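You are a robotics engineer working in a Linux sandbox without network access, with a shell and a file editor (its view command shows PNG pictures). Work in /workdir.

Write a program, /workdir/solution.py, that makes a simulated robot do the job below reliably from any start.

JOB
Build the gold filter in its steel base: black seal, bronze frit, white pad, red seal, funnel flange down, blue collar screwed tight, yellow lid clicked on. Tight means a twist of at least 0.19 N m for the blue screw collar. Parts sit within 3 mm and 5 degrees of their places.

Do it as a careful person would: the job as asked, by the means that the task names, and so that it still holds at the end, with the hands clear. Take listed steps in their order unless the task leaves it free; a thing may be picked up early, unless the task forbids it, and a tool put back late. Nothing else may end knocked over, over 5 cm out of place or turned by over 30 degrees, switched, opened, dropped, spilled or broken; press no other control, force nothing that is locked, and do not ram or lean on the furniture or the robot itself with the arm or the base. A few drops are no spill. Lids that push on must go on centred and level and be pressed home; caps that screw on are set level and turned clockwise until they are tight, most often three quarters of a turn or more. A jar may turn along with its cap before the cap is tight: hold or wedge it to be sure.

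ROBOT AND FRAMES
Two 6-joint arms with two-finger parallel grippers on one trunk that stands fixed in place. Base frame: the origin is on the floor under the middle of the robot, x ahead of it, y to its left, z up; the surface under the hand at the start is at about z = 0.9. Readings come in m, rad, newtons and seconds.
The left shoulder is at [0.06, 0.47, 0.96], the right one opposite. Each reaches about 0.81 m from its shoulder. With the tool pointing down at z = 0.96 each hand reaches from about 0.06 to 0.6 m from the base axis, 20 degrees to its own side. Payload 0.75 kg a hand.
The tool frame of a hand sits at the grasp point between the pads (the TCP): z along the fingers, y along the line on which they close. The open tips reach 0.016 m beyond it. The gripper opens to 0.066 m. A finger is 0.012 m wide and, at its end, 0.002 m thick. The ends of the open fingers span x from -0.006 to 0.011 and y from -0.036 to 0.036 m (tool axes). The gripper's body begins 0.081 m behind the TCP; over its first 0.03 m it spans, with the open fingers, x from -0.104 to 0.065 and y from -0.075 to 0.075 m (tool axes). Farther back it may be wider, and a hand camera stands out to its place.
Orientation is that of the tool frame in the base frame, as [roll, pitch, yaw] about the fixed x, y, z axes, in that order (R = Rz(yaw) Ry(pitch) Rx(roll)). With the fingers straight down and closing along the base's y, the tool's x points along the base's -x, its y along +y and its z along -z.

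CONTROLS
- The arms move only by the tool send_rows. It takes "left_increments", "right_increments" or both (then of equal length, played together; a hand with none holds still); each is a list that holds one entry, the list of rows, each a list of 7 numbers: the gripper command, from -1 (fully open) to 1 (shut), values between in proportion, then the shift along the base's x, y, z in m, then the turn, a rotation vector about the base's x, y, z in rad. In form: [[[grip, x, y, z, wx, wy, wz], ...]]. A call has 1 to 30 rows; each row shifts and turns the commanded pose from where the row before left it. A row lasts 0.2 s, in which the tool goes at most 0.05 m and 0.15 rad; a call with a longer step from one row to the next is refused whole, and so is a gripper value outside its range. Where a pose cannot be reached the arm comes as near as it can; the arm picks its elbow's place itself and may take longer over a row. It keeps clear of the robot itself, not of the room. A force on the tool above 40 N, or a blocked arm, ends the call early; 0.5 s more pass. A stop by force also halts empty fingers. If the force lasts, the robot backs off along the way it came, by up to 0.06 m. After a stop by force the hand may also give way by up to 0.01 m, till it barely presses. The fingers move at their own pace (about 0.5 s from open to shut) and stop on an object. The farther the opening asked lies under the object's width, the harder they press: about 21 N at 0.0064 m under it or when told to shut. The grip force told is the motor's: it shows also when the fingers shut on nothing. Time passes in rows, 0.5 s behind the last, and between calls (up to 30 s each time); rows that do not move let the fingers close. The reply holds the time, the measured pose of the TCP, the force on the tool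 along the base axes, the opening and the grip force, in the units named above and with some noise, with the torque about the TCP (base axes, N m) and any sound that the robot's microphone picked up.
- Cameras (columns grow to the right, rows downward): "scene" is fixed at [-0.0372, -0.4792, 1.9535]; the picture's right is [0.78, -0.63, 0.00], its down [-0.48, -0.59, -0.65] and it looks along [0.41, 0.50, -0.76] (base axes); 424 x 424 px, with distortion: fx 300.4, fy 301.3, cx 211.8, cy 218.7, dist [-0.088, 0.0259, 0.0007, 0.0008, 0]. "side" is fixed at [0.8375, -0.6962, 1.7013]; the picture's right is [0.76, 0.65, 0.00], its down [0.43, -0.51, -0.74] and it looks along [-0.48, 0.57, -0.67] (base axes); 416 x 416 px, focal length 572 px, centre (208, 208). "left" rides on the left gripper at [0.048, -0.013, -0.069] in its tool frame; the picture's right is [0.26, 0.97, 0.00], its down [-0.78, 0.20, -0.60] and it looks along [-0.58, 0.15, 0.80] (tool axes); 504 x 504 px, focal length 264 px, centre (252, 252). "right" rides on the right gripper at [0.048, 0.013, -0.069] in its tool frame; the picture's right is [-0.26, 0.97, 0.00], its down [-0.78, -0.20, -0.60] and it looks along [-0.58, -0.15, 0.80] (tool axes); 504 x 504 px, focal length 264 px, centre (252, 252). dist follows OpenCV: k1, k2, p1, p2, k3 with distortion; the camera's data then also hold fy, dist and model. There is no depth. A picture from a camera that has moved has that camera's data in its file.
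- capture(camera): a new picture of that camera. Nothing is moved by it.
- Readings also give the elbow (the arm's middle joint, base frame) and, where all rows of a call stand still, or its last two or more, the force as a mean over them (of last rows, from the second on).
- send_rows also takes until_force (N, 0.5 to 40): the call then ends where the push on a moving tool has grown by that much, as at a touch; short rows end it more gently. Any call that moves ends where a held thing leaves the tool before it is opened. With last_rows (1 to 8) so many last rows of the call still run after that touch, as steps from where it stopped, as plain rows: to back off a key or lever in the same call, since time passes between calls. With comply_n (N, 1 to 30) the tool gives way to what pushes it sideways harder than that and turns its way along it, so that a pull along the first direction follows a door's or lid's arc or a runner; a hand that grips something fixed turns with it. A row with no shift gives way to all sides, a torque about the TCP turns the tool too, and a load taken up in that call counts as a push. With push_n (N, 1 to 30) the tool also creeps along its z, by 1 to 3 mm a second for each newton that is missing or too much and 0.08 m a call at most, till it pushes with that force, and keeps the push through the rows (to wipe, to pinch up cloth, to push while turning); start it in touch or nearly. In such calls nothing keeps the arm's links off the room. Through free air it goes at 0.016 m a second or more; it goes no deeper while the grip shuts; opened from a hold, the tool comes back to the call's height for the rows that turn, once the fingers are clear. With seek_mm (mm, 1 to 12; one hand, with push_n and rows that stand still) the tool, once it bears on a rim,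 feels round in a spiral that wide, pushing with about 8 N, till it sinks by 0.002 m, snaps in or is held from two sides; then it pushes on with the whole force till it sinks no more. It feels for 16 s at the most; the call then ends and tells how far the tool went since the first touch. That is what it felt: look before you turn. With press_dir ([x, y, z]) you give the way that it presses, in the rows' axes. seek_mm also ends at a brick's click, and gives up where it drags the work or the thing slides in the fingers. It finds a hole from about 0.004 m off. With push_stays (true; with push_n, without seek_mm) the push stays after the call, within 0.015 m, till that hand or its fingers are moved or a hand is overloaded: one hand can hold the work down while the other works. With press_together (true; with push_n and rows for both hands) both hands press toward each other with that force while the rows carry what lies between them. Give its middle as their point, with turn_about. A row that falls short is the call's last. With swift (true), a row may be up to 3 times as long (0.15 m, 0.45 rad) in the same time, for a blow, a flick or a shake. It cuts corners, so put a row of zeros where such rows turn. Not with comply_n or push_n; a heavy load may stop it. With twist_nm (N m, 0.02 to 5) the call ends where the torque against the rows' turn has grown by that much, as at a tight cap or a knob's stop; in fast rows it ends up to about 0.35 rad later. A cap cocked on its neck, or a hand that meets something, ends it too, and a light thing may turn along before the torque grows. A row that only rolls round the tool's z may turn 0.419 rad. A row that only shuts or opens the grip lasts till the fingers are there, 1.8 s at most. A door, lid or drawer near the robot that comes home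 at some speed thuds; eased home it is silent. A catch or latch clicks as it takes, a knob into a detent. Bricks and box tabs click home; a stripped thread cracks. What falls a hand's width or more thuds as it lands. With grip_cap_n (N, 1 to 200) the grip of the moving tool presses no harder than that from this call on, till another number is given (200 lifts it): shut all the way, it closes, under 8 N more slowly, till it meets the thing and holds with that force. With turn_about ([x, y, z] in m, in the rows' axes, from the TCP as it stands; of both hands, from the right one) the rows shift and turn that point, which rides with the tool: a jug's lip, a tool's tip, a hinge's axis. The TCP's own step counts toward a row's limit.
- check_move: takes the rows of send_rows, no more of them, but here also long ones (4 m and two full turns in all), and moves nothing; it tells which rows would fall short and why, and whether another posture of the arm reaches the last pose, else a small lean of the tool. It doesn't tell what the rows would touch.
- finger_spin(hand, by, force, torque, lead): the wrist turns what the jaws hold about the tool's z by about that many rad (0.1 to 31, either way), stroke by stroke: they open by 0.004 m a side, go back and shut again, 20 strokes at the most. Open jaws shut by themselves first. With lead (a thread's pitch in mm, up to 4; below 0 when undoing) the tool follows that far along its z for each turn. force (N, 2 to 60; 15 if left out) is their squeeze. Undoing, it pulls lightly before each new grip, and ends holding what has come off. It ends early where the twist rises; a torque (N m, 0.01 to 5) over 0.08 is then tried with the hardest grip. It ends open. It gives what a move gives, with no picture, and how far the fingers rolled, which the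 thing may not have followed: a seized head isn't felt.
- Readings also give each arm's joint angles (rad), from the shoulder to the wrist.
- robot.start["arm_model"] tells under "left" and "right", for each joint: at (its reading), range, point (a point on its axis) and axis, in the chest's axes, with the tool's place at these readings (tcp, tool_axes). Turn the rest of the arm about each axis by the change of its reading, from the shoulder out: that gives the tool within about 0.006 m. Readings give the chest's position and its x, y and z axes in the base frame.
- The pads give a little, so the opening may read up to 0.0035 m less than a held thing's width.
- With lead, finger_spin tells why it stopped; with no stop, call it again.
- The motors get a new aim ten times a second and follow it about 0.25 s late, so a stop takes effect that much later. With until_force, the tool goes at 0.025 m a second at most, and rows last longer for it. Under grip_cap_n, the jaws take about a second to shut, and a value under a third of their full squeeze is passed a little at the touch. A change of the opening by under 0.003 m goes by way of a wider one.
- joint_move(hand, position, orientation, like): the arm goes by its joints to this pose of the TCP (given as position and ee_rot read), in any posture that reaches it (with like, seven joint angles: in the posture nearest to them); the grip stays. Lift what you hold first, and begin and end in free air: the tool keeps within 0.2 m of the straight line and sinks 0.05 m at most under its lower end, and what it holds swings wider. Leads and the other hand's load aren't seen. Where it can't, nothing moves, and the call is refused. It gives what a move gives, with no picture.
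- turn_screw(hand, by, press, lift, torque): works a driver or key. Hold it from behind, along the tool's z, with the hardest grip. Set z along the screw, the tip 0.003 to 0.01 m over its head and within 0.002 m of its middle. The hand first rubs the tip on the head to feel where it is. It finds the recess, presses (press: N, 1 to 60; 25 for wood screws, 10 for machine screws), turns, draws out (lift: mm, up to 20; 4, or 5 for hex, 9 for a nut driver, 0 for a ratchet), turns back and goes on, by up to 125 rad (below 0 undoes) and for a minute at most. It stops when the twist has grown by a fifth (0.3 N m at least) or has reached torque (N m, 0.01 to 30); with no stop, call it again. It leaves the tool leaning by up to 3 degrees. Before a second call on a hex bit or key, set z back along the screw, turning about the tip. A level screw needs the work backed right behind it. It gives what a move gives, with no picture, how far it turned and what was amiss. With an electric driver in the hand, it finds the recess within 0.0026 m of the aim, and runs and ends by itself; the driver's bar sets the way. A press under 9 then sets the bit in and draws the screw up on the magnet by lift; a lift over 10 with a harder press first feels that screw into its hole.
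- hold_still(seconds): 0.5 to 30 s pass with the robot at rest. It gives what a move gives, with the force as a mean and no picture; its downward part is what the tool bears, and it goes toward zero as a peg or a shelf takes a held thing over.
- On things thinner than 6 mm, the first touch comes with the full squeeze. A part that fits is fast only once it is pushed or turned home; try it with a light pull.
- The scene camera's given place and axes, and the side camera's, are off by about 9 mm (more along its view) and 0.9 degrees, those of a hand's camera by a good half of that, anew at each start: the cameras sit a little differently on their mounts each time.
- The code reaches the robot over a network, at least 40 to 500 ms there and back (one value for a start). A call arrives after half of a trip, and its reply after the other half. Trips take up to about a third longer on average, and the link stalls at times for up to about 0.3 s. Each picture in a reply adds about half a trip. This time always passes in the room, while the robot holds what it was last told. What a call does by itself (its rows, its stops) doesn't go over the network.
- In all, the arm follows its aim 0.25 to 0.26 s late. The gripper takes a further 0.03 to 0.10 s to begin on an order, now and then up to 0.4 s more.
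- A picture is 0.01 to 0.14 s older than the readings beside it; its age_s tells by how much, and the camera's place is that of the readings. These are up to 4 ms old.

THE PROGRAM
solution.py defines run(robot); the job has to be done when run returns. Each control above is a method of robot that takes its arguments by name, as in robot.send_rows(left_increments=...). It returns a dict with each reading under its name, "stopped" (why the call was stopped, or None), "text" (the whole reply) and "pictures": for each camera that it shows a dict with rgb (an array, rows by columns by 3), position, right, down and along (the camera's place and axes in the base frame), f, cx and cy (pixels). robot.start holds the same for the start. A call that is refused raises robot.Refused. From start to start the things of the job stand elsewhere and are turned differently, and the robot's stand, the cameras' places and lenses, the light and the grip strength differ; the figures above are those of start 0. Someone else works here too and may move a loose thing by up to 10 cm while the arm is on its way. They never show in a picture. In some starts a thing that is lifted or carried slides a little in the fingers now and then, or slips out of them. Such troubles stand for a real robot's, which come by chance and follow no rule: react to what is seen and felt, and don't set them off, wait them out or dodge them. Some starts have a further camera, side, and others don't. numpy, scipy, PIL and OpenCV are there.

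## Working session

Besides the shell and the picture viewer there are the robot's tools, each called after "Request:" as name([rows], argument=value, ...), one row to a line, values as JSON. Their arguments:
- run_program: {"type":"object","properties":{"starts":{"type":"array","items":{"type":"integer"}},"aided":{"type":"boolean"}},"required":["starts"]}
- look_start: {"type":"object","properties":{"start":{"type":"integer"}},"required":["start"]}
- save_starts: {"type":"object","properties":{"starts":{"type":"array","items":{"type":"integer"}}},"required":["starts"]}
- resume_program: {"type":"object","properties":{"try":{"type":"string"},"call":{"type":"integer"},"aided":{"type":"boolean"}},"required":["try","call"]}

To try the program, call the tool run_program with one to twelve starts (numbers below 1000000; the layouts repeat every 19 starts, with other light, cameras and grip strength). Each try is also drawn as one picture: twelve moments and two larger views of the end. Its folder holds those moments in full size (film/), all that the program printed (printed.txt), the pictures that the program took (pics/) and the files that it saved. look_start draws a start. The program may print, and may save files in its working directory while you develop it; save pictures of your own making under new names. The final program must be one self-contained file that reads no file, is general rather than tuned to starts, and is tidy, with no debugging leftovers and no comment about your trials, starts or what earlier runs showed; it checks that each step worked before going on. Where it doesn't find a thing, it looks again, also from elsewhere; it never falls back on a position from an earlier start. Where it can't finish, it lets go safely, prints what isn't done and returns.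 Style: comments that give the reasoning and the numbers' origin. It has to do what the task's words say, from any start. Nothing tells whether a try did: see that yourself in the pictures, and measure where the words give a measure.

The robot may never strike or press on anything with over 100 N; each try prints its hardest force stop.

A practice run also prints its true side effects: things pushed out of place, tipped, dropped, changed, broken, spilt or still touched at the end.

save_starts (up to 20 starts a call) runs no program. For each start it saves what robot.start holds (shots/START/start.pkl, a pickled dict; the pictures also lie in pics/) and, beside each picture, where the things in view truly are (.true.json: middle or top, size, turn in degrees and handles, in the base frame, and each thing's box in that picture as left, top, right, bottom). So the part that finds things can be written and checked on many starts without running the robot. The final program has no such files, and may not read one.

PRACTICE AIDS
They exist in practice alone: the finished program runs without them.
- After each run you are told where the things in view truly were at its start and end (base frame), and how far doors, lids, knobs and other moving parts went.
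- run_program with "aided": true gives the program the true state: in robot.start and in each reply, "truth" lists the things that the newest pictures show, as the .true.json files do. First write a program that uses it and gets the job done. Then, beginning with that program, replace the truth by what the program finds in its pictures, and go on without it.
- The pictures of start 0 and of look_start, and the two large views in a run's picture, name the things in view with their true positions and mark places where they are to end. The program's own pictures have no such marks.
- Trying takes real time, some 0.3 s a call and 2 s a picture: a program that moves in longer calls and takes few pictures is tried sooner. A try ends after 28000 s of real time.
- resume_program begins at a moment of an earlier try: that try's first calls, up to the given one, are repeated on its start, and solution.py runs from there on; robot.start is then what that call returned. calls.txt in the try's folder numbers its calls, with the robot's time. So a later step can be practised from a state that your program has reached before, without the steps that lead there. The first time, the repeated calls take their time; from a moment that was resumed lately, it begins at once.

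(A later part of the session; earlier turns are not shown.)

```bash
cd /workdir && cat src/c_vision.py
```

```text
# ---------------------------------------------------------------- pictures

FEATURES = np.array([[1 / 3, 1, 0.5], [1 / 3, -1, 0.5], [1 / 3, 0, -1]], np.float32)
WAYS = 16                        # edge directions told apart in the coarse search


def log_colour(rgb):
    # The 8 keeps the grain of dark pixels from passing for colour.
    return np.log(np.maximum(rgb, 0) + 8) @ FEATURES


class Picture:
    """One picture of a hand camera, with the joints and the opening at which it was taken."""

    def __init__(self, data, joints, opening):
        self.joints, self.opening = joints, opening
        self.f = data["f"]
        self.centre = np.array([data["cx"], data["cy"]]) - 0.5
        self.rgb = cv2.GaussianBlur(data["rgb"].astype(np.float32), (0, 0), 0.7)
        self.size = self.rgb.shape[0]
        self.colour = log_colour(cv2.GaussianBlur(self.rgb, (0, 0), 0.8))
        self.slope = [cv2.Sobel(self.colour, -1, *d) / 8 for d in ((1, 0), (0, 1))]
        steps = self.contrast(self.rgb[:, 2:] - self.rgb[:, :-2]) / 2
        self.grain = max(float(np.median(steps)), 0.3)
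        self.free = np.ones((self.size, self.size), np.uint8)
        self.eye, self.axes = np.zeros(3), np.eye(3)
        self.maps = {}

    @staticmethod
    def contrast(step):
        # Colour counts more than lightness: it has less grain, and shadows do not change it.
        return np.linalg.norm((step @ FEATURES) * np.float32([1, 1.2, 1.5]), axis=-1)

    def project(self, points):
        local = (points - self.eye) @ self.axes
        return local[..., :2] / np.maximum(local[..., 2:], 1e-3) * self.f + self.centre

    def rays(self, pixels):
        xy = (np.asarray(pixels, float) - self.centre) / self.f
        return unit(np.concatenate([xy, np.ones_like(xy[..., :1])], -1) @ self.axes.T)

    def shows(self, pixels):
        """Which pixels lie in the picture and clear of the fingers."""
        inside = (pixels.min(-1) > 3) & (pixels.max(-1) < self.size - 4)
        at = np.clip(pixels, 0, self.size - 1).round().astype(int)
        return inside & (self.free[at[..., 1], at[..., 0]] > 0)

    def colour_at(self, pixels):
        at = np.clip(pixels, 0, self.size - 1).round().astype(int)
        return self.colour[at[..., 1], at[..., 0]]

    def nearest_edges(self, pixels, normals, reach, signs=None, tint=None):
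        """For each point, how far along its normal the likeliest edge lies, and whether there is one."""
        t = np.arange(-np.ceil(reach) - 1, np.ceil(reach) + 1.1, 0.5)
        across = (pixels[:, None] + normals[:, None] * t[:, None]).astype(np.float32)
        along = (normals[:, None, ::-1] * [-1, 1]).astype(np.float32)
        profile = sum(cv2.remap(self.rgb, across + k * along, None, cv2.INTER_CUBIC,
                                borderMode=cv2.BORDER_REPLICATE) for k in (-1.5, -0.5, 0.5, 1.5)) / 4
        slope = self.contrast(profile[:, 2:] - profile[:, :-2])
        before, here, after = slope[:, :-2], slope[:, 1:-1], slope[:, 2:]
        peak = (here >= before) & (here > after) & (here > 2 * self.grain) & (abs(t[2:-2]) <= reach)
        if tint is not None:
            tinted = log_colour(profile) @ np.float32(tint)
            peak &= (tinted[:, :-4] - tinted[:, 4:]) * signs[:, None] >= 0
        merit = peak * np.minimum(here, 15) * np.exp(-(t[2:-2] / reach) ** 2)
        best = (np.arange(len(pixels)), merit.argmax(1))
        bend = np.minimum(before - 2 * here + after, -1e-6)[best]
        offset = t[2:-2][best[1]] + 0.25 * (before - after)[best] / bend
        found = merit[best] > 0
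        return np.where(found, offset, 0), found

    def edge_map(self, way, tint):
        """Between -1 and 1: how much each pixel is an edge facing this way. Clutter averages to 0."""
        key = (way if tint else way % (WAYS // 2), tint)
        if key not in self.maps:
            c, s = np.cos(2 * np.pi * way / WAYS).item(), np.sin(2 * np.pi * way / WAYS).item()
            du, dv = self.slope
            if tint:
                strength = -((du * c + dv * s) @ np.float32(tint)) / 0.12
            else:
                weight = np.float32([1, 4, 4])
                strength = (np.sqrt((du * c + dv * s) ** 2 @ weight) - np.sqrt((dv * c - du * s) ** 2 @ weight)) / 0.035
            self.maps[key] = np.pad(np.clip(strength, -1, 1) * self.free, self.size // 4)
        return self.maps[key]


def covered(points, eye, solids):
    """Which points these hollow cylinders hide from the eye (all in their frame)."""
    margin = -0.3 * MM           # so that a surface does not hide the edges that lie on it
    ray = points - eye
    rise = np.where(abs(ray[:, 2]) < 1e-9, 1e-9, ray[:, 2])
    closest = -(ray[:, :2] @ eye[:2]) / np.maximum((ray[:, :2] ** 2).sum(1), 1e-12)
    hidden = np.zeros(len(points), bool)

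    def radius(t):
        return np.linalg.norm(eye[:2] + ray[:, :2] * t[:, None], axis=1)

    for bore, outer, low, high in solids:
        a, b = (low - margin - eye[2]) / rise, (high + margin - eye[2]) / rise
        enter, leave = np.maximum(np.minimum(a, b), 0), np.minimum(np.maximum(a, b), 1)
        hidden |= ((enter < leave) & (radius(np.clip(closest, enter, leave)) < outer + margin)
                   & (np.maximum(radius(enter), radius(leave)) > (bore - margin if bore else -1)))
    return hidden


class Outline:
    """The edge points of a shape at a pose that the picture should show.

    change holds how far each moves along its normal, in pixels, for a shift of the shape
    and for a tilt about its own x and y. others are the (shape, place, axes) that may hide it.
    """

    def __init__(self, picture, shape, place, axes, others=(), spacing=3.0):
        eye = (picture.eye - place) @ axes
        facing = np.arctan2(eye[1], eye[0])
        per_metre = picture.f / np.linalg.norm(eye) / spacing
        parts = []
        for r, z, half, kind in shape.rings:
            side = np.arccos(min(r / max(flat(eye), 1e-6), 1))
            first, span = {NEAR: (-side, 2 * side), FAR: (side, 2 * (np.pi - side)), ALL: (0, 2 * np.pi)}[half]
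            count = int(min(r * span * per_metre, 10 * span))
            parts.append((facing + first + span * (np.arange(count) + 0.5) / max(count, 1), r, z, 0, kind))
        for r, low, high in shape.walls:
            side = np.arccos(min(r / max(flat(eye), 1e-6), 1))
            count = int(min((high - low) * per_metre * np.sin(side) * flat(eye) / np.linalg.norm(eye), 20))
            for turn in (-side, side):
                parts.append((np.full(count, facing + turn), r, np.linspace(low, high, count), 1, OUTLINE))
        table = np.vstack([np.stack(np.broadcast_arrays(*part, k), 1) for k, part in enumerate(parts)])
        turn, r, z, upright, kind, group = table.T
        outward = np.stack([np.cos(turn), np.sin(turn), 0 * turn], 1)
        local = outward * r[:, None] + UP * z[:, None]
        tangent = np.where(upright[:, None] > 0, UP, np.cross(UP, outward)) @ axes.T
        arms = local @ axes.T
        points = place + arms

        # The plane through the eye and the edge gives the edge's normal in the picture.
        plane = np.cross(points - picture.eye, tangent)
        plane *= np.where((plane * (outward @ axes.T)).sum(1) < 0, -1, 1)[:, None]
        plane /= np.maximum(np.linalg.norm(plane @ picture.axes[:, :2], axis=1), 1e-12)[:, None]
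        depth = (points - picture.eye) @ picture.axes[:, 2]
        shift = plane * (picture.f / np.maximum(depth, 1e-3))[:, None]
        pixels = picture.project(points)

        keep = depth > 0.02
        if shape is not SHAPES["funnel"]:
            keep &= ~covered(local, eye, shape.solids)
        self.whole = int(keep.sum())
        keep &= picture.shows(pixels)
        for other, at, turned in others:
            keep &= ~covered((points - at) @ turned, (picture.eye - at) @ turned, other.solids)
        self.pixels = pixels[keep]
        self.normals = (plane @ picture.axes[:, :2])[keep]
        self.change = np.hstack([shift, np.cross(arms, shift) @ axes[:, :2]])[keep]
        self.signs = kind[keep] * (shape.tint is not None)
        self.groups = group[keep].astype(int)


def search(picture, shape, place, axes, across, along, others=(), in_view=0.0):
    """Slide the outline over the picture (across, in pixels) and along the line of sight (in m).

    Returns the best mean edge strength and the place that gave it.
    """
    middle = axes[:, 2] * shape.height / 2
    sight = place + middle - picture.eye
    distance = np.linalg.norm(sight)
    step = distance ** 2 / (picture.f * max(shape.radius, shape.height / 2))   # one pixel of size
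    steps = int(along / step + 0.5)
    w, pad = int(np.ceil(across)), picture.size // 4
    best = (-1.0, place)
    for k in range(-steps, steps + 1):
        scale = 1 + k * step / distance
        line = Outline(picture, shape, picture.eye + sight * scale - middle, axes, others)
        if len(line.pixels) < max(12, in_view * line.whole):
            continue
        ways = np.round(np.arctan2(line.normals[:, 1], line.normals[:, 0]) / (2 * np.pi) * WAYS).astype(int)
        total = np.zeros((2 * w + 1, 2 * w + 1), np.float32)
        for (u, v), way, sign in zip(line.pixels.round().astype(int) + pad, ways, line.signs):
            way = (way + (WAYS // 2 if sign < 0 else 0)) % WAYS
            total += picture.edge_map(way, shape.tint if sign else None)[v - w:v + w + 1, u - w:u + w + 1]
        v, u = np.unravel_index(total.argmax(), total.shape)
        score = total[v, u] / len(line.pixels)
        if score > best[0]:
            ray = picture.rays(picture.project(place + middle) + (u - w, v - w))
            best = (float(score), picture.eye + ray * distance * scale - middle)
    return best


def tilted(axes, tilt):
    return axes @ rot([tilt[0], tilt[1], 0])


def robust_step(change, offsets, prior, pull, scale):
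    """Least squares with a prior, in which stray edges lose their say (Cauchy weights)."""
    step = np.zeros(change.shape[1])
    for _ in range(4):
        weight = 1 / (1 + ((offsets - change @ step) / scale) ** 2) / max(scale, 0.6) ** 2
        information = change.T @ (change * weight[:, None]) + prior
        step = np.linalg.solve(information, change.T @ (weight * offsets) - prior @ pull)
    return step, information


class Fit:
    """Refines a pose on the picture's edges, from a start near it and under a prior about (place, axes).

    Gives the correction (shift, tilt), its covariance, the share of the outline that is in view,
    and the support: the share of that which lies on an edge.
    """

    def __init__(self, picture, shape, place, axes, covariance, start, others=()):
        self.correction, self.covariance = np.array(start, float), covariance
        self.support = self.in_view = self.surprise = 0.0
        # Blur and shading move each edge as a whole by some 0.3 pixels: that is estimated along.
        edges = len(shape.rings) + 2 * len(shape.walls)
        prior = np.eye(5 + edges) / 0.3 ** 2
        prior[:5, :5] = np.linalg.inv(covariance)
        for reach in (3.5, 3, 2, 2, 1.5):
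            self.place, self.axes = place + self.correction[:3], tilted(axes, self.correction[3:])
            line = Outline(picture, shape, self.place, self.axes, others)
            if len(line.pixels) < 12:
                return
            offsets, found = picture.nearest_edges(line.pixels, line.normals, reach, line.signs, shape.tint)
            change = np.hstack([line.change, np.eye(edges)[line.groups]])
            step, information = robust_step(change[found], offsets[found], prior,
                                            np.r_[self.correction, np.zeros(edges)], reach / 3)
            self.correction += step[:5]
        self.place, self.axes = place + self.correction[:3], tilted(axes, self.correction[3:])
        self.covariance = np.linalg.inv(information)[:5, :5]
        self.in_view = len(found) / line.whole
        self.support = float(np.mean(found & (abs(offsets - line.change @ step[:5]) < 0.9)))
        self.surprise = float(np.sqrt(self.correction @ prior[:5, :5] @ self.correction))


def face_colour(picture, shape, place, axes, others=()):
    """The median colour of a shape's top side, or None if too little of it is in view."""
    turn = np.linspace(0, 2 * np.pi, 40, endpoint=False)
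    points = place + np.stack([np.cos(turn), np.sin(turn), 0 * turn], 1) @ axes.T * shape.face[0] + axes[:, 2] * shape.face[1]
    pixels = picture.project(points)
    keep = picture.shows(pixels)
    for other, at, turned in others:
        keep &= ~covered((points - at) @ turned, (picture.eye - at) @ turned, other.solids)
    return np.median(picture.colour_at(pixels[keep]), 0) if keep.sum() >= 8 else None


def find_bench(picture):
    """The bench's colour and the area that it spans: the convex hull of the large beige patches."""
    colours = picture.colour[::4, ::4][picture.free[::4, ::4] > 0]
    colours = colours[colours[:, 0] > np.percentile(colours[:, 0], 35)]
    colours = colours[colours[:, 2] < np.median(colours[:, 2]) + 0.45]           # not the lid or the frit
    bench = np.median(colours[colours[:, 2] > np.percentile(colours[:, 2], 90) - 0.08], 0)
    beige = np.all(abs(picture.colour - bench) < (0.45, 0.06, 0.08), -1) * picture.free
    beige = cv2.morphologyEx(beige, cv2.MORPH_OPEN, np.ones((9, 9), np.uint8))
    _, labels, stats, _ = cv2.connectedComponentsWithStats(beige)
    large = np.flatnonzero(stats[1:, cv2.CC_STAT_AREA] > 1500) + 1
    area = np.zeros_like(beige)
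    if len(large):
        cv2.fillConvexPoly(area, cv2.convexHull(cv2.findNonZero(np.isin(labels, large).astype(np.uint8))), 1)
    return bench, area


def in_range(colour, shape):
    return np.all((colour > shape.colour[:, 0]) & (colour < shape.colour[:, 1]), -1)


def candidates(picture, shape, level):
    """Places on the bench, at about this level, where a shape's outline and colour show: best first."""
    bench, area = find_bench(picture)
    coloured = in_range(picture.colour - bench, shape) * picture.free * area
    tile = 36
    found = []
    for v in range(tile // 2, picture.size, tile):
        for u in range(tile // 2, picture.size, tile):
            ray = picture.rays((u, v))
            if ray[2] > -0.4:
                continue
            distance = (level + shape.height / 2 - picture.eye[2]) / ray[2]
            size = shape.radius * picture.f / distance
            w = int(size) + tile // 2
            if coloured[max(v - w, 0):v + w, max(u - w, 0):u + w].sum() < 0.4 * size ** 2:
                continue
            # An arm that has seen nothing yet may misjudge the distance by a tenth.
            score, place = search(picture, shape, picture.eye + ray * distance - UP * shape.height / 2, np.eye(3),
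                                  tile // 2 + 1, 0.1 * distance, in_view=0.5)
            if score > 0.6 * shape.likeness:
                score, place = search(picture, shape, place, np.eye(3), 3, 0.04 * distance, in_view=0.7)
                colour = face_colour(picture, shape, place, np.eye(3))
                foot = np.clip(picture.project(place), 0, picture.size - 1).astype(int)
                if score > shape.likeness and colour is not None and in_range(colour - bench, shape) and area[foot[1], foot[0]]:
                    found.append((score, place))
    return [place for _, place in sorted(found, key=lambda item: -item[0])]


# ---------------------------------------------------------------- the fingers in the picture

def finger_points(corners, side, opening):
    """Points of one finger (mm; y counts from its inner face) in the tool frame."""
    points = np.array(corners, float) * MM
    points[:, 1] = side * (points[:, 1] + opening / 2)
    return points


# Corners of a finger in the tool frame, fitted to its edges at six openings.
TIP_NEAR, TIP_OUTER, TIP_FAR = (8.4, 0, 16), (8.4, 1.7, 16), (-1.4, 0, 15.7)
ROOT_FAR, ROOT_OUTER = (-14.25, 3.55, -20), (15.5, 17.75, -20)
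FINGER_HULL = [TIP_NEAR, TIP_OUTER, TIP_FAR, (-1.4, 2, 16), ROOT_OUTER, (17, 0, -20),
               (-30, 6, -62), (-30, 38, -62), (26, 40, -55), (26, 0, -55)]


def mask_fingers(picture, mount):
    """Marks the pixels that the fingers may cover."""
    picture.eye, picture.axes = mount
    for side in (1, -1):
        hull = cv2.convexHull(picture.project(finger_points(FINGER_HULL, side, picture.opening)).round().astype(np.int32))
        cv2.fillConvexPoly(picture.free, hull, 0)
    picture.free = cv2.erode(picture.free, np.ones((7, 7), np.uint8))


def fit_mount(pictures, eye, axes):
    """The camera's true place and axes in the tool frame, from the edges of the open fingers in its pictures."""
    picture = pictures[0]
    points, lines = [], []
    for side in (1, -1):
        inside = finger_points([(2, 6, -10)], side, picture.opening)[0]
        for a, b, count in ((TIP_NEAR, TIP_FAR, 8), (TIP_FAR, ROOT_FAR, 24), (TIP_OUTER, ROOT_OUTER, 24)):
            a, b = finger_points([a, b], side, picture.opening)
            points += list(np.linspace(a, b, count + 2)[1:-1])
            lines += [(b - a) * np.sign(np.cross(a - eye, b - a) @ (a - inside))] * count
    points = np.array(points)

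    def edges(moved):
        picture.eye, picture.axes = eye + moved[:3], rot(moved[3:]) @ axes
        rays = points - picture.eye
        plane = np.cross(rays, lines)
        plane /= np.linalg.norm(plane @ picture.axes[:, :2], axis=1)[:, None]
        shift = plane * (picture.f / (rays @ picture.axes[:, 2]))[:, None]
        return picture.project(points), plane @ picture.axes[:, :2], -np.hstack([shift, np.cross(rays, shift)])

    # Try every offset up to 18 mm for the one that has dark fingers inside the edges and light outside.
    normals = edges(np.zeros(6))[1]
    grid = np.mgrid[-18:18.1:1.5, -18:18.1:1.5, -18:18.1:1.5].reshape(3, -1).T * MM
    pixels = picture.project(points - grid[:, None])
    score = sum(np.clip(p.colour_at(pixels + 4 * normals)[..., 0] - p.colour_at(pixels - 4 * normals)[..., 0], -1, 1).sum(1)
                for p in pictures)
    moved = np.r_[grid[score.argmax()], 0, 0, 0]
    prior = np.diag(np.repeat([1 / (5 * MM), 1 / (0.35 * DEG)], 3) ** 2)    # the mount's scatter
    for reach in (7, 6, 4, 3, 2, 2, 1.5):
        pixels, normals, change = edges(moved)
        offsets, found = map(np.concatenate, zip(*(
            p.nearest_edges(pixels, normals, reach, np.ones(len(pixels)), (-1, 0, 0)) for p in pictures)))
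        moved += robust_step(np.tile(change, (len(pictures), 1))[found], offsets[found], prior, moved, reach / 3)[0]
    return eye + moved[:3], rot(moved[3:]) @ axes
```

```bash
cd /workdir && cat src/d_arm.py src/e_world.py
```

```text
# ---------------------------------------------------------------- the arms

JOINTS = [0, 1, 3, 4, 5, 6]      # the readings list seven angles; the third is a placeholder
ELBOW, ROLL = 2, 5
# Friction lets a joint rest this far (rad) behind its command; measured by reversing each joint.
PLAY = np.array([3, 12, 7, 1.5, 3.5, 2]) * 1e-3
FULL_OPENING = 0.066
OPEN, SHUT = -1.0, 1.0


def grip_for(opening):
    return float(np.clip(1 - 2 * opening / FULL_OPENING, OPEN, SHUT))


class Arm:
    """One arm. Poses are true ones as far as they are known: of the readings plus their estimated errors."""

    def __init__(self, robot, side):
        self.robot, self.side = robot, side
        start = robot.start
        model = start["arm_model"][side]
        chest, turned = np.array(start["chest position"]), np.array(start["chest axes"]).T
        self.at = np.array(model["at"])[JOINTS]
        self.axis = unit(np.array(model["axis"])[JOINTS] @ turned.T)
        self.point = np.array(model["point"])[JOINTS] @ turned.T + chest
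        self.tcp = turned @ model["tcp"] + chest
        self.tool = Rotation.from_matrix(turned @ np.array(model["tool_axes"]).T).as_matrix()
        self.limits = np.array(model["range"])[JOINTS]
        self.shoulder = self.point[1]
        self.wrist = (self.point[4] - self.tcp) @ self.tool
        self.span = np.linalg.norm(self.point[ELBOW] - self.shoulder) + np.linalg.norm(self.point[4] - self.point[ELBOW])
        self.offset = np.zeros(6)        # the readings' lasting error
        self.flex = np.zeros(6)          # and the part of it that changes with the posture
        self.lag = np.zeros(6)           # where each command stands within its joint's play, -1 to 1
        self.grip = OPEN
        self.read(start)
        self.last_seen_from = self.joints
        camera = start["pictures"][side]
        place, axes = self.forward(self.joints)[:2]
        given = np.column_stack([camera["right"], camera["down"], camera["along"]])
        self.mount = ((camera["position"] - place) @ axes, Rotation.from_matrix(axes.T @ given).as_matrix())

    def read(self, reply):
        self.reply = reply
        self.joints = np.array(reply[self.side + "_joint angles"])[JOINTS]
        self.opening = reply[self.side + "_gripper_width"]

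    def forward(self, joints):
        """Place and axes of the tool at these angles, with each joint's axis and a point on it."""
        R, t = np.eye(3), np.zeros(3)
        axes, points = [], []
        for axis, point, turn in zip(self.axis, self.point, joints - self.at):
            axes.append(R @ axis)
            points.append(R @ point + t)
            step = rot(axis * turn)
            t = t + R @ (point - step @ point)
            R = R @ step
        return R @ self.tcp + t, R @ self.tool, np.array(axes), np.array(points)

    def true(self, joints=None):
        return self.forward((self.joints if joints is None else joints) + self.offset + self.flex)

    def pose(self, point=(0, 0, 0)):
        """Where a point of the tool frame is now, and the tool's axes."""
        place, axes = self.true()[:2]
        return place + axes @ point, axes

    def solve(self, place, axes, point=(0, 0, 0), near=None):
        """The readings at which a point of the tool frame has this pose; None if it is out of reach."""
        if np.linalg.norm(place + axes @ (self.wrist - point) - self.shoulder) > self.span - 1 * MM:
            return None
        joints = (self.joints if near is None else near).copy()
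        for _ in range(50):
            at, turned, spins, pivots = self.true(joints)
            at = at + turned @ point
            miss = np.r_[place - at, rotvec(axes @ turned.T)]
            if abs(miss).max() < 1e-5:
                inside = (joints > self.limits[:, 0] + 0.05) & (joints < self.limits[:, 1] - 0.05)
                return joints if inside.all() else None
            J = np.hstack([np.cross(spins, at - pivots), spins]).T
            step = np.linalg.solve(J.T @ J + 1e-6 * np.eye(6), J.T @ miss)
            joints += step * min(1, 0.3 / abs(step).max())
            joints[ELBOW] = max(joints[ELBOW], 0.05)
        return None

    def heading(self, place):
        return float(np.arctan2(*(place - self.shoulder)[1::-1]))

    def posture(self, place, axes):
        """Angles to start solving from: the arm turned to the place, elbow up, wrist down."""
        heading = self.heading(place)
        facing = np.arctan2(axes[1, 1], axes[0, 1]) - np.pi / 2
        return np.array([heading, 0.5, 1.0, 0, 1.2, (heading - facing + np.pi) % (2 * np.pi) - np.pi])

    def rows(self, commands):
        """The rows that lead through these commanded angles."""
        poses = [self.forward(command)[:2] for command in commands]
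        return [[self.grip, *(b[0] - a[0]), *rotvec(b[1] @ a[1].T)] for a, b in zip(poses, poses[1:])]

    def send(self, rows, **options):
        self.read(self.robot.send_rows(**{self.side + "_increments": [np.array(rows, float).tolist()]}, **options))
        return self.reply

    def follow(self, path, **options):
        """Goes through these joint readings, a row each. Returns why it was stopped, or None.

        A joint that turns back stands still until its command has crossed its play, which would
        bend the path by up to 15 mm. So the play is taken up first, and wherever a joint turns back.
        """
        for first in range(0, len(path), 26):
            before, lag = self.joints, self.lag
            commands = [before + lag * PLAY]
            last = before if first == 0 else path[first - 1]
            for k, joints in enumerate(path[first:first + 26]):
                lag = np.where(abs(joints - last) > 3e-4, np.sign(joints - last), lag)
                if k == 0:
                    commands.append(before + lag * PLAY)
                commands.append(joints + lag * PLAY)
                last = joints
            if abs(last - before).max() < 0.03 and not options:
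                # The controller overlooks very small steps; a brief roll of the wrist makes it solve anew.
                commands += [commands[-1] + np.eye(6)[ROLL] * turn for turn in (0.04, -0.04, 0)]
            stopped = self.send(self.rows(commands), **options)["stopped"]
            self.lag = np.clip((commands[-1] - self.joints) / PLAY, -1, 1)
            if stopped:
                return stopped
        return None

    def line(self, place, axes, point=(0, 0, 0), pace=0.03, start=None):
        """Joint readings along the straight way to a pose, with at most the pace (m) to a row."""
        joints = self.joints if start is None else start
        here, turned = self.true(joints)[:2]
        here = here + turned @ point
        turn = rotvec(axes @ turned.T)
        count = int(max(np.linalg.norm(place - here) / pace, np.linalg.norm(turn) / min(0.11, 8 * pace))) + 1
        path = []
        for share in np.arange(1, count + 1) / count:
            joints = self.solve(here + share * (place - here), rot(share * turn) @ turned, point, joints)
            if joints is None:
                raise Trouble(f"the {self.side} arm does not reach {np.round(place, 3)}")
            path.append(joints)
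        return path

    def go(self, place, axes, point=(0, 0, 0), pace=0.03, **options):
        return self.follow(self.line(place, axes, point, pace), **options)

    def shift(self, by, pace=0.02, **options):
        place, axes = self.pose()
        return self.go(place + by, axes, pace=pace, **options)

    def settle(self, place, axes, point, sideways, upright):
        """Corrects by the readings till the point is within these distances of the place. Returns its miss.

        The big joints move in jerks of a millimetre or two at the hand, the wrist's in a third of that.
        So once the height is right, the wrist alone mends the rest, for a fraction of a degree of tilt.
        """
        for attempt in range(9):
            at, turned, spins, pivots = self.true()
            at = at + turned @ point
            miss = place - at
            coarse = abs(miss[2]) > upright or flat(miss) > 3.5 * MM or np.linalg.norm(rotvec(axes @ turned.T)) > 2 * DEG
            if attempt == 8 or not coarse and flat(miss) < sideways:
                return miss
            if coarse:
                stopped = self.go(place, axes, point, pace=0.01)
            else:
                J = np.cross(spins, at - pivots).T[:2]
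                ease = np.array([0.02, 0, 0, 1, 1, 0])
                stopped = self.follow([self.joints + ease * (J.T @ np.linalg.solve(J * ease @ J.T, miss[:2]))])
            if stopped:
                return place - self.pose(point)[0]

    def set_grip(self, grip, **options):
        self.grip = grip
        self.send([[grip, 0, 0, 0, 0, 0, 0]], **options)

    def capture(self):
        return Picture(self.robot.capture(camera=self.side)["pictures"][self.side], self.joints, self.opening)


# ---------------------------------------------------------------- what is where

OFFSET_SPREAD = 2.0 * DEG        # per joint: the hand is "2 to 6 degrees" from its reading
FLEX_SPREAD = 0.45 * DEG         # per joint: what is left when lasting offsets are fitted over many postures
TICK_SPREAD = 0.0005             # rad: the encoders count in steps of 0.0015
FIT_FLOOR = np.diag(np.repeat([0.15 * MM, 0.15 * DEG], [3, 2]) ** 2)     # no single fit is trusted more


class Thing:
    """A part: the middle of its underside and its axes, in the frame of its holder (a hand, the base, or none)."""

    def __init__(self, name, index):
        self.name, self.shape, self.index = name, SHAPES[name], index
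        self.place, self.axes = np.zeros(3), np.eye(3)
        self.holder, self.known = None, False

    def pose(self, point=(0, 0, 0)):
        """Where a point of the part is in the robot's base frame, and the part's axes."""
        place = self.place + self.axes @ point
        if self.holder is None:
            return place, self.axes
        at, turned = self.holder.pose(place)
        return at, turned @ self.axes


class World:
    """A Kalman filter over both arms' joint errors and each part's place and tilt."""

    def __init__(self, arms):
        self.arms = arms
        self.offsets = {arm: 12 * k + np.arange(6) for k, arm in enumerate(arms)}
        self.things = {name: Thing(name, 12 * len(arms) + 5 * k + np.arange(5)) for k, name in enumerate(SHAPES)}
        spread = np.tile(np.repeat([OFFSET_SPREAD, FLEX_SPREAD], 6), len(arms))
        self.P = np.diag(np.r_[spread, np.zeros(5 * len(SHAPES))] ** 2)

    def put(self, thing, place, axes, sideways, upright, tilt, holder=None):
        """Starts a part's estimate afresh at this pose (base frame), with these doubts."""
        if holder is not None:
            at, turned = holder.pose()
            place, axes = (place - at) @ turned, turned.T @ axes
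        thing.place, thing.axes, thing.holder, thing.known = np.array(place), np.array(axes), holder, True
        self.P[thing.index, :] = self.P[:, thing.index] = 0
        self.doubt(thing, sideways, upright, tilt)

    def doubt(self, thing, sideways, upright, tilt):
        self.P[thing.index, thing.index] += np.array([sideways, sideways, upright, tilt, tilt]) ** 2

    def prepare(self, arm, picture):
        """Lets the flex drift with the move since the arm's last picture, and places the camera."""
        moved = np.linalg.norm(picture.joints - arm.last_seen_from)
        arm.last_seen_from = picture.joints
        kept = np.exp(-(moved / 0.8) ** 2)
        flex = self.offsets[arm] + 6
        arm.flex = arm.flex * kept
        self.P[flex, :] *= kept
        self.P[:, flex] *= kept
        self.P[flex, flex] += (1 - kept ** 2) * FLEX_SPREAD ** 2 + TICK_SPREAD ** 2
        mask_fingers(picture, arm.mount)
        self.aim(arm, picture)

    @staticmethod
    def aim(arm, picture):
        place, axes = arm.true(picture.joints)[:2]
        picture.eye, picture.axes = place + axes @ arm.mount[0], axes @ arm.mount[1]

    def others(self, thing):
        place = thing.pose()[0]
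        near = [(other.shape, *other.pose()) for other in self.things.values() if other.known and other is not thing]
        return [item for item in near if flat(item[1] - place) < 0.15]

    def sensitivity(self, arm, picture, thing):
        """How the part's pose, as this camera sees it, changes with the filter's state."""
        place, axes = thing.pose()

        def turning(spins, pivots):
            return np.hstack([np.cross(spins, place - pivots), spins @ axes[:, :2]]).T

        H = np.zeros((5, len(self.P)))
        H[:, thing.index] = np.eye(5)
        holder = thing.holder
        if holder is not None:
            H[:3, thing.index[:3]] = holder.pose()[1]
        if isinstance(holder, Thing):
            H[:3, holder.index[:3]] = np.eye(3)
            H[:, holder.index[3:]] = turning(holder.axes.T[:2], holder.place)
        if holder is not arm:
            H[:, self.offsets[arm]] = H[:, self.offsets[arm] + 6] = -turning(*arm.true(picture.joints)[2:])
        return H

    def measure(self, arm, picture, thing, tilts=((0, 0),), hint=None):
        """The best fit of a part near its expected pose, or near a hinted place. The filter is left as it is."""
        place, axes = thing.pose()
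        H = self.sensitivity(arm, picture, thing)
        S = H @ self.P @ H.T + FIT_FLOOR
        sight = place - picture.eye
        distance = np.linalg.norm(sight)
        sideways = np.eye(3) - np.outer(sight, sight) / distance ** 2
        across = 3 * np.sqrt(np.linalg.eigvalsh(sideways @ S[:3, :3] @ sideways)[-1]) * picture.f / distance
        along = 3 * np.sqrt(sight @ S[:3, :3] @ sight) / distance
        others = self.others(thing) if hint is None else ()
        fits = []
        for tilt in tilts:
            best = hint if hint is not None else search(picture, thing.shape, place, tilted(axes, tilt),
                                                        np.clip(across, 3, 45), min(along, 0.12 * distance), others)[1]
            start = np.r_[best - place, tilt + S[3:, :3] @ np.linalg.solve(S[:3, :3], best - place)]
            fits.append(Fit(picture, thing.shape, place, axes, S, start, others))
        fit = max(fits, key=lambda f: f.support - 0.01 * f.surprise)
        fit.sensitivity, fit.expected = H, S
        return fit

    def accept(self, arm, picture, fit):
        gain = self.P @ fit.sensitivity.T @ np.linalg.inv(fit.expected)
        self.P -= gain @ (fit.expected - fit.covariance) @ gain.T
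        self.P = (self.P + self.P.T) / 2
        step = gain @ fit.correction
        for each, index in self.offsets.items():
            each.offset, each.flex = each.offset + step[index], each.flex + step[index + 6]
        for thing in self.things.values():
            thing.place, thing.axes = thing.place + step[thing.index[:3]], tilted(thing.axes, step[thing.index[3:]])
        self.aim(arm, picture)

    def track(self, arm, picture, thing, in_view=0.35, **options):
        """Looks for a part where it is expected, and learns from it if it is there."""
        fit = self.measure(arm, picture, thing, **options)
        seen = fit.in_view > in_view and fit.support > thing.shape.support and fit.surprise < 6
        if seen:
            self.accept(arm, picture, fit)
        return seen

    def discover(self, arm, picture, thing, level, level_doubt=0.5 * MM):
        """Looks for a part all over the picture, standing at this level."""
        # The base's well or the collar's hole can pass for a part that has no colour of its own.
        taken = [other for other in self.things.values() if other.known and other is not thing
                 and other.holder is None and thing.name not in COLOURFUL]
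        for place in candidates(picture, thing.shape, level)[:4]:
            ray = place - picture.eye
            standing = picture.eye + ray * (level - picture.eye[2]) / ray[2]
            if any(flat(standing - other.place) < 0.8 * (thing.shape.radius + other.shape.radius) for other in taken):
                continue
            was_known = thing.known
            if not was_known:
                self.put(thing, standing, np.eye(3), 0.01, level_doubt, 0.2 * DEG)
            if self.track(arm, picture, thing, 0.7, hint=place):
                return True
            thing.known = was_known
        return False
```

```bash
cd /workdir && cat src/f_job.py dev/tail.py dev/x1.py
```

```text
# ---------------------------------------------------------------- handling

RIM, WELL_FLOOR = 60 * MM, 45 * MM           # heights on the base
SEARCH_ORDER = COLOURFUL + ("black seal", "base", "white pad", "funnel")     # the surest first
TRAVEL = BENCH + 0.19            # the tool crosses the bench at this height: 6 cm over the finished filter

# For each part: the height (mm) at which it is gripped, its radius there, and the point of the tool that goes there.
# The discs are taken by the very tips, which cannot follow them into the well.
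GRIPS = {name: (SHAPES[name].height / 2, 18.5 * MM, np.array([4.5, 0, 13]) * MM) for name in DISCS}
GRIPS["funnel"] = (42 * MM, 20.1 * MM, np.array([3.5, 0, 10]) * MM)
GRIPS["collar"] = (10 * MM, 28.4 * MM, np.array([3.5, 0, 11]) * MM)
GRIPS["lid"] = (7 * MM, 23.3 * MM, np.array([3.5, 0, 12]) * MM)

# Points on the open fingers and on the gripper's body (from the task's description), for keeping clear of things.
HAND = np.vstack([finger_points(np.linspace(a, b, 5), side, FULL_OPENING)
                  for side in (1, -1) for a, b in ((TIP_OUTER, (26, 40, -55)), (TIP_FAR, (-30, 38, -62)))]
                 + [[(x, y, -0.081) for x in np.linspace(-0.104, 0.065, 7) for y in np.linspace(-0.075, 0.075, 7)]])


class Handler:
    """Finding, picking and carrying."""

    def __init__(self, robot):
        self.robot = robot
        self.right, self.left = Arm(robot, "right"), Arm(robot, "left")
        self.arms = [self.right, self.left]
        self.world = World(self.arms)
        self.things = self.world.things
        self.base = self.things["base"]
        self.working = None

    # -- looking

    def look(self, arm, *things, **options):
        """Takes a picture and tracks these parts in it. Returns which of them were seen."""
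        self.picture = arm.capture()
        self.world.prepare(arm, self.picture)
        return [self.world.track(arm, self.picture, thing, **options) for thing in things]

    def level(self, thing):
        return BENCH + (PEDESTAL if thing.name in DISCS else 0)

    def take_stock(self, arm, picture):
        """Tracks or discovers every loose part in a view from above."""
        self.world.prepare(arm, picture)
        for name in SEARCH_ORDER:
            thing = self.things[name]
            if thing.holder is None and not (thing.known and self.world.track(arm, picture, thing, 0.7)):
                self.world.discover(arm, picture, thing, self.level(thing))

    def view_from(self, arm, y, tilt):
        self.call(arm)
        arm.go(np.array([0.33, y, BENCH + 0.21]), tool_axes(0, tilt))
        return arm.capture()

    def survey(self):
        for arm, y in ((self.right, -0.16), (self.left, 0.1)):
            pictures = [Picture(self.robot.start["pictures"][arm.side], arm.last_seen_from, FULL_OPENING),
                        self.view_from(arm, y, 10 * DEG)]
            pictures[0].opening = pictures[1].opening
            arm.mount = fit_mount(pictures[::-1], *arm.mount)
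            for picture in pictures:
                self.take_stock(arm, picture)
        self.sweep(list(self.things.values()))

    def sweep(self, wanted):
        """Looks over the bench from one place after another until these parts are found."""
        for y, tilt in ((0.02, 20), (0.2, 15), (-0.07, 20), (-0.26, 15), (-0.18, 28), (-0.34, 0), (-0.1, -5),
                        (0.1, -5), (0.12, 28), (0.26, 5)):
            if all(thing.known for thing in wanted):
                return
            arm = self.left if y > 0 else self.right
            self.take_stock(arm, self.view_from(arm, y, tilt * DEG))
        missing = [thing.name for thing in wanted if not thing.known]
        if missing:
            raise Trouble("not found: " + ", ".join(missing))

    # -- getting about

    def park(self, arm):
        place = np.array([0.24, 0.38 if arm is self.left else -0.38, BENCH + 0.24])
        self.rise(arm)
        arm.go(place, tool_axes(arm.heading(place), 0), pace=0.04)

    def call(self, arm):
        """One arm works at a time; the other waits at its side."""
        if self.working is not arm:
            self.park(self.left if arm is self.right else self.right)
            self.working = arm

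    @staticmethod
    def raised(arm, place, axes, height):
        """The tool's place at this height over another, drawn in towards the shoulder as far as its reach demands."""
        inward = unit((arm.shoulder - place) * (1, 1, 0))
        for back in np.arange(0, 0.2, 0.01):
            above = np.r_[place[:2], max(height, place[2])] + inward * back
            joints = arm.solve(above, axes, near=arm.posture(above, axes))
            if joints is not None and joints[ELBOW] > 0.5:
                return above
        raise Trouble(f"the {arm.side} arm cannot get above {np.round(place, 3)}")

    def rise(self, arm):
        place, axes = arm.pose()
        if place[2] < TRAVEL - 0.02:
            arm.go(self.raised(arm, place, axes, TRAVEL), axes)

    def travel(self, arm, place, axes, height):
        """Over everything to the given height above a pose of the tool."""
        self.call(arm)
        goal = self.raised(arm, place, axes, height)
        here, turned = arm.pose()
        stops = [(goal, axes)]
        if flat(goal - here) > 0.04:
            stops = [(self.raised(arm, here, turned, TRAVEL), turned), (self.raised(arm, place, axes, TRAVEL), axes)] + stops
        path = []
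        for stop in stops:
            path += arm.line(*stop, start=path[-1] if path else None)
        if arm.follow(path):
            raise Trouble(f"the {arm.side} arm was stopped on its way")

    # -- planning a grip

    def clearance(self, place, axes, but):
        """How far the hand stays from the other parts at this pose."""
        points = place + HAND @ axes.T
        least = 1.0
        for thing in self.things.values():
            if thing.known and thing not in but:
                at = thing.pose()[0]
                # The base's spout stands out to 72 mm, in a direction that is not tracked.
                for radius, top in ([(0.072, 0.018), (0.05, 0.028), (0.024, RIM)] if thing is self.base
                                    else [(thing.shape.radius, thing.shape.height)]):
                    beside, over = np.linalg.norm((points - at)[:, :2], axis=1) - radius, points[:, 2] - at[2] - top
                    least = min(least, np.maximum(beside, over).min())
        return least

    def best_heading(self, arm, places, tilt, point, but):
        """(cost, heading) for bringing a point of the tool to these places, which lie over one another."""
        best = (np.inf, None)
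        for swerve in np.array([0, 15, -15, 30, -30, 50, -50, 75, -75]) * DEG:
            heading = arm.heading(places[0]) + swerve
            axes = tool_axes(heading, tilt)
            cost = abs(swerve) / 4 + 40 * max(0, 0.015 - self.clearance(places[0] - axes @ point, axes, but))
            if cost < best[0]:
                # An elbow bent by 0.55 rad has 2 cm of reach in hand for what is not known yet.
                postures = [arm.solve(place, axes, point, arm.posture(place, axes)) for place in places]
                if all(joints is not None and joints[ELBOW] > 0.55 for joints in postures):
                    best = (cost, heading)
        return best

    def plan(self, thing, heights, arms=None):
        """Arm, tilt and heading to pick a part with, so that its underside can then be at these heights over the base.

        The part has to stay level, so the tilt that the farther of the two places needs holds for both.
        """
        height, _, point = GRIPS[thing.name]
        source = thing.pose((0, 0, height))[0]
        goals = [self.base.pose((0, 0, z + height))[0] for z in heights]
        best = (np.inf, None)
        for arm in arms or self.arms:
            for tilt in np.arange(0, 53, 4) * DEG:
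                if tilt < best[0]:
                    there = self.best_heading(arm, goals, tilt, point, self.assembly() + [thing])
                    if there[1] is not None:
                        cost, heading = self.best_heading(arm, [source, source + UP * 0.03], tilt, point, [thing])
                        cost += there[0] + tilt + (arm is not self.working) * 2 * DEG
                        if cost < best[0]:
                            best = (cost, (arm, tilt, heading))
        if best[1] is None:
            raise Trouble(f"neither arm reaches both the {thing.name} and the base")
        return best[1]

    def assembly(self):
        return [thing for thing in self.things.values() if self.base in (thing, thing.holder)]

    # -- picking

    def find_again(self, arm, thing):
        """A part is not where it was: look round from here, then over the whole bench."""
        thing.known, thing.holder = False, None
        if not self.world.discover(arm, self.picture, thing, self.level(thing) - 4 * MM, 8 * MM):
            self.sweep([thing])

    def pick(self, thing, heights):
        """Takes a part up. Returns the arm and its tilt."""
        height, radius, point = GRIPS[thing.name]
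        for _ in range(5):
            arm, tilt, heading = self.plan(thing, heights)
            axes = tool_axes(heading, tilt)

            def target():
                return thing.pose((0, 0, height))[0]

            arm.grip = OPEN
            self.travel(arm, target() - axes @ point, axes, target()[2] + 0.08)
            self.world.doubt(thing, 1 * MM, 0.3 * MM, 0.2 * DEG)
            seen = self.look(arm, thing)[0]
            if seen:
                top = thing.shape.height - height
                arm.go(target() + UP * (top + 0.02), axes, point, pace=0.02)
                seen = self.look(arm, thing)[0]
            if seen:
                arm.settle(target() + UP * (top + 0.012), axes, point, 1.5 * MM, 5 * MM)
                arm.go(target(), axes, point, pace=0.008)
                for _ in range(3):
                    seen = self.look(arm, thing)[0]
                    before = arm.joints
                    arm.settle(target(), axes, point, 1.0 * MM, 0.9 * MM)
                    if not seen or abs(arm.joints - before).max() < 0.005:
                        break
            if not seen:
                self.rise(arm)
                self.find_again(arm, thing)
                continue
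            arm.set_grip(SHUT, grip_cap_n=self.squeeze)
            place, turned = thing.pose()
            # The fingers draw the part into their middle.
            across = arm.pose()[1][:, 1]
            place = place - across * ((target() - arm.pose()[0]) @ across)
            self.world.put(thing, place, turned, 1 * MM, 1 * MM, 3 * DEG, arm)
            if abs(arm.opening - 2 * radius) < 5 * MM:
                arm.shift(UP * 0.025, pace=0.008)
                if self.look(arm, thing)[0]:
                    return arm, tilt
            raise Trouble("pick failed")
        raise Trouble(f"the {thing.name} could not be picked up")

    squeeze = 8

    # -- placing

    def level_axes(self, thing, heading, tilt):
        """The tool's axes that set the held part's axis along the base's."""
        axes = tool_axes(heading, tilt)
        return rot(swing(axes @ thing.axes[:, 2], self.base.axes[:, 2])) @ axes

    def over_base(self, thing):
        """The part's place in the frame of the base, and its tilt against it."""
        place, axes = thing.pose()
        return (place - self.base.place) @ self.base.axes, angle(axes[:, 2], self.base.axes[:, 2])

    def bring(self, arm, thing, heading, tilt, height, sideways, upright, looks=3, aside=(0, 0)):
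        """Holds the part with its underside at this height on the base's axis, as checked in a picture."""
        for _ in range(looks):
            self.world.doubt(thing, 0.2 * MM, 0.2 * MM, 0.5 * DEG)
            arm.settle(self.base.pose((*aside, height()))[0], self.level_axes(thing, heading, tilt), thing.place,
                       0.7 * sideways, 0.8 * upright)
            if not all(self.look(arm, self.base, thing)):
                return False
            place = self.over_base(thing)[0]
            if flat(place[:2] - aside) < sideways and abs(place[2] - height()) < upright:
                break
        return True

    def tip_drop(self, arm, thing):
        """How far the lowest corner of the fingertips hangs under the held part."""
        corners = np.vstack([finger_points([TIP_NEAR, TIP_FAR], side, arm.opening) for side in (1, -1)])
        return -((corners - thing.place) @ thing.axes[:, 2]).min()

    def put_disc(self, thing, floor, aside=(0, 0)):
        arm, tilt = self.pick(thing, (RIM, RIM + 0.03))
        heading = self.best_heading(arm, [self.base.pose((0, 0, RIM + z))[0] for z in (0, 0.03)], tilt,
                                    GRIPS[thing.name][2], self.assembly() + [thing])[1]
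        axes = self.level_axes(thing, heading, tilt)
        above = self.base.pose((0, 0, RIM))[0] - axes @ thing.place
        self.travel(arm, above, axes, above[2] + 0.07)
        self.world.doubt(self.base, 1 * MM, 0.2 * MM, 0.1 * DEG)
        self.look(arm, self.base, thing)

        def release():
            return RIM + max(self.tip_drop(arm, thing), 0) + 1.8 * MM

        self.bring(arm, thing, heading, tilt, lambda: release() + 0.02, 2 * MM, 4 * MM, 1)
        self.mark('above ' + thing.name, arm=arm.side, heading=heading, tilt=tilt)
        self.drop(arm, thing, heading, tilt, floor, aside)

    def drop(self, arm, thing, heading, tilt, floor, aside):
        def release():
            return RIM + max(self.tip_drop(arm, thing), 0) + 1.8 * MM

        self.bring(arm, thing, heading, tilt, release, 0.5 * MM, 1.3 * MM, 5, aside)
        print('   release at', (self.over_base(thing)[0] * 1000).round(2), round(self.over_base(thing)[1] / DEG, 1), 'tips', round(self.tip_drop(arm, thing) * 1000, 1))
        arm.set_grip(grip_for(0.046))
        self.world.put(thing, *self.base.pose((0, 0, floor)), 0.7 * MM, 1 * MM, 3 * DEG, self.base)
        arm.grip = OPEN
        arm.shift(UP * 0.015 - arm.pose()[1][:, 2] * 0.04)
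        self.look(arm, self.base, thing)
        print('   seated at', (self.over_base(thing)[0] * 1000).round(2), round(self.over_base(thing)[1] / DEG, 1))

    def mark(self, *a, **k):
        pass


# ================================================================ development harness
import pickle as _pk, os as _os, sys as _sys, time as _time, traceback as _tb
np.set_printoptions(precision=3, suppress=True, linewidth=200)
class Proxy:
    def __init__(s, robot, first=0):
        s.robot, s.start, s.n, s.log, s.truth, s.pics = robot, robot.start, first, [], {}, []
    def __getattr__(s, name):
        def f(**k):
            r = getattr(s.robot, name)(**k); s.n += 1
            if r.get('truth'): s.truth = {t['name']: t for t in r['truth']}
            if name == 'capture': s.raw = r['pictures'][k['camera']]
            else:
                s.clock = r.get('clock')
                s.log.append((s.n, name, k, {a: b for a, b in r.items() if a not in ('pictures', 'truth')}))
                snd = [l for l in r['text'].split('\n') if 'sound' in l.lower() or 'hear' in l.lower()]
                if r['stopped'] or snd: print('  [%d]' % s.n, 'STOP' if r['stopped'] else '', r['stopped'] or '', *snd)
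            return r
        return f
def snapshot(job):
    w = job.world
    return dict(P=w.P.copy(), working=job.working and job.working.side,
        arms={a.side: {k: v for k, v in vars(a).items() if k not in ('robot',)} | {'reply': None} for a in job.arms},
        things={n: dict(place=t.place.copy(), axes=t.axes.copy(), known=t.known, holder=None if t.holder is None else getattr(t.holder, 'side', 'base')) for n, t in w.things.items()},
        extra={k: v for k, v in vars(job).items() if isinstance(v, (int, float, str, bool, dict, set)) and k != 'things'})
def restore(job, s):
    job.world.P = s['P'].copy(); A = {a.side: a for a in job.arms}; A['base'] = job.base; A[None] = None
    job.working = A[s['working']]; vars(job).update(s['extra'])
    for k, v in s['arms'].items(): vars(A[k]).update(v)
    for n, t in s['things'].items(): vars(job.things[n]).update(t, holder=A[t['holder']])
def harness(robot, cls, resume=None, verbose=True):
    px = Proxy(robot)
    if resume:
        ck = _pk.load(open(resume[0] + '/marks.pkl', 'rb')); start0 = ck['start']; m = ck[resume[1]]
        px.start = start0; job = cls(px); restore(job, m['state']); px.n = m['n']; job.kw = m['kw']
    else: start0 = robot.start; job = cls(px)
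    marks = {'start': start0}; looks = []
    def mark(name, **kw):
        marks[name] = dict(n=px.n, state=snapshot(job), kw=kw); print('MARK', name, 'call', px.n, 't', getattr(px, 'clock', 0), kw)
    job.mark = mark
    W = job.world; prep, meas = W.prepare, W.measure
    def prepare(arm, p):
        looks.append(dict(n=px.n, side=arm.side, rgb=p.raw['rgb'], cam={k: p.raw[k] for k in ('f', 'cx', 'cy')}, joints=p.joints, opening=p.opening, state=snapshot(job), fits=[], truth=px.truth))
        prep(arm, p)
    def measure(arm, p, thing, **k):
        f = meas(arm, p, thing, **k)
        if f.in_view > 0:
            L = Outline(p, thing.shape, f.place, f.axes, W.others(thing))
            looks[-1]['fits'].append(dict(name=thing.name, pixels=L.pixels, groups=L.groups, support=f.support, in_view=f.in_view, surprise=f.surprise, corr=f.correction, place=f.place, axes=f.axes, eye=p.eye, cam=p.axes))
        if verbose and p.eye[2] < 1.16 + 0.0 * f.support and 'hint' not in k:
            print('  [%d] L%d %s %-11s view %.2f sup %.2f surp %.1f' % (px.n, len(looks) - 1, arm.side[0], thing.name, f.in_view, f.support, f.surprise), (f.correction[:3] * 1000).round(1), (f.correction[3:] / DEG).round(1))
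        return f
    W.prepare, W.measure = prepare, measure
    init = Picture.__init__
    def pinit(s, data, *a): init(s, data, *a); s.raw = data
    Picture.__init__ = pinit
    def finish():
        Picture.__init__ = init
        _pk.dump(marks, open('marks.pkl', 'wb')); _pk.dump(dict(looks=looks, calls=px.log, start=start0), open('log.pkl', 'wb'))
    return job, px, finish
def run(robot):
    job, px, finish = harness(robot, Handler)
    try:
        job.survey(); job.mark('surveyed')
        floor = WELL_FLOOR
        for n in DISCS:
            job.put_disc(job.things[n], floor); floor += SHAPES[n].height
            print('   truth', [(t['name'], t['centre'], t['tilt']) for t in px.truth.values() if n.split()[-1] in t['name'] and n.split()[0] in t['name']])
        job.mark('discs')
    except Exception: _tb.print_exc(file=_sys.stdout)
    finally: finish()
```

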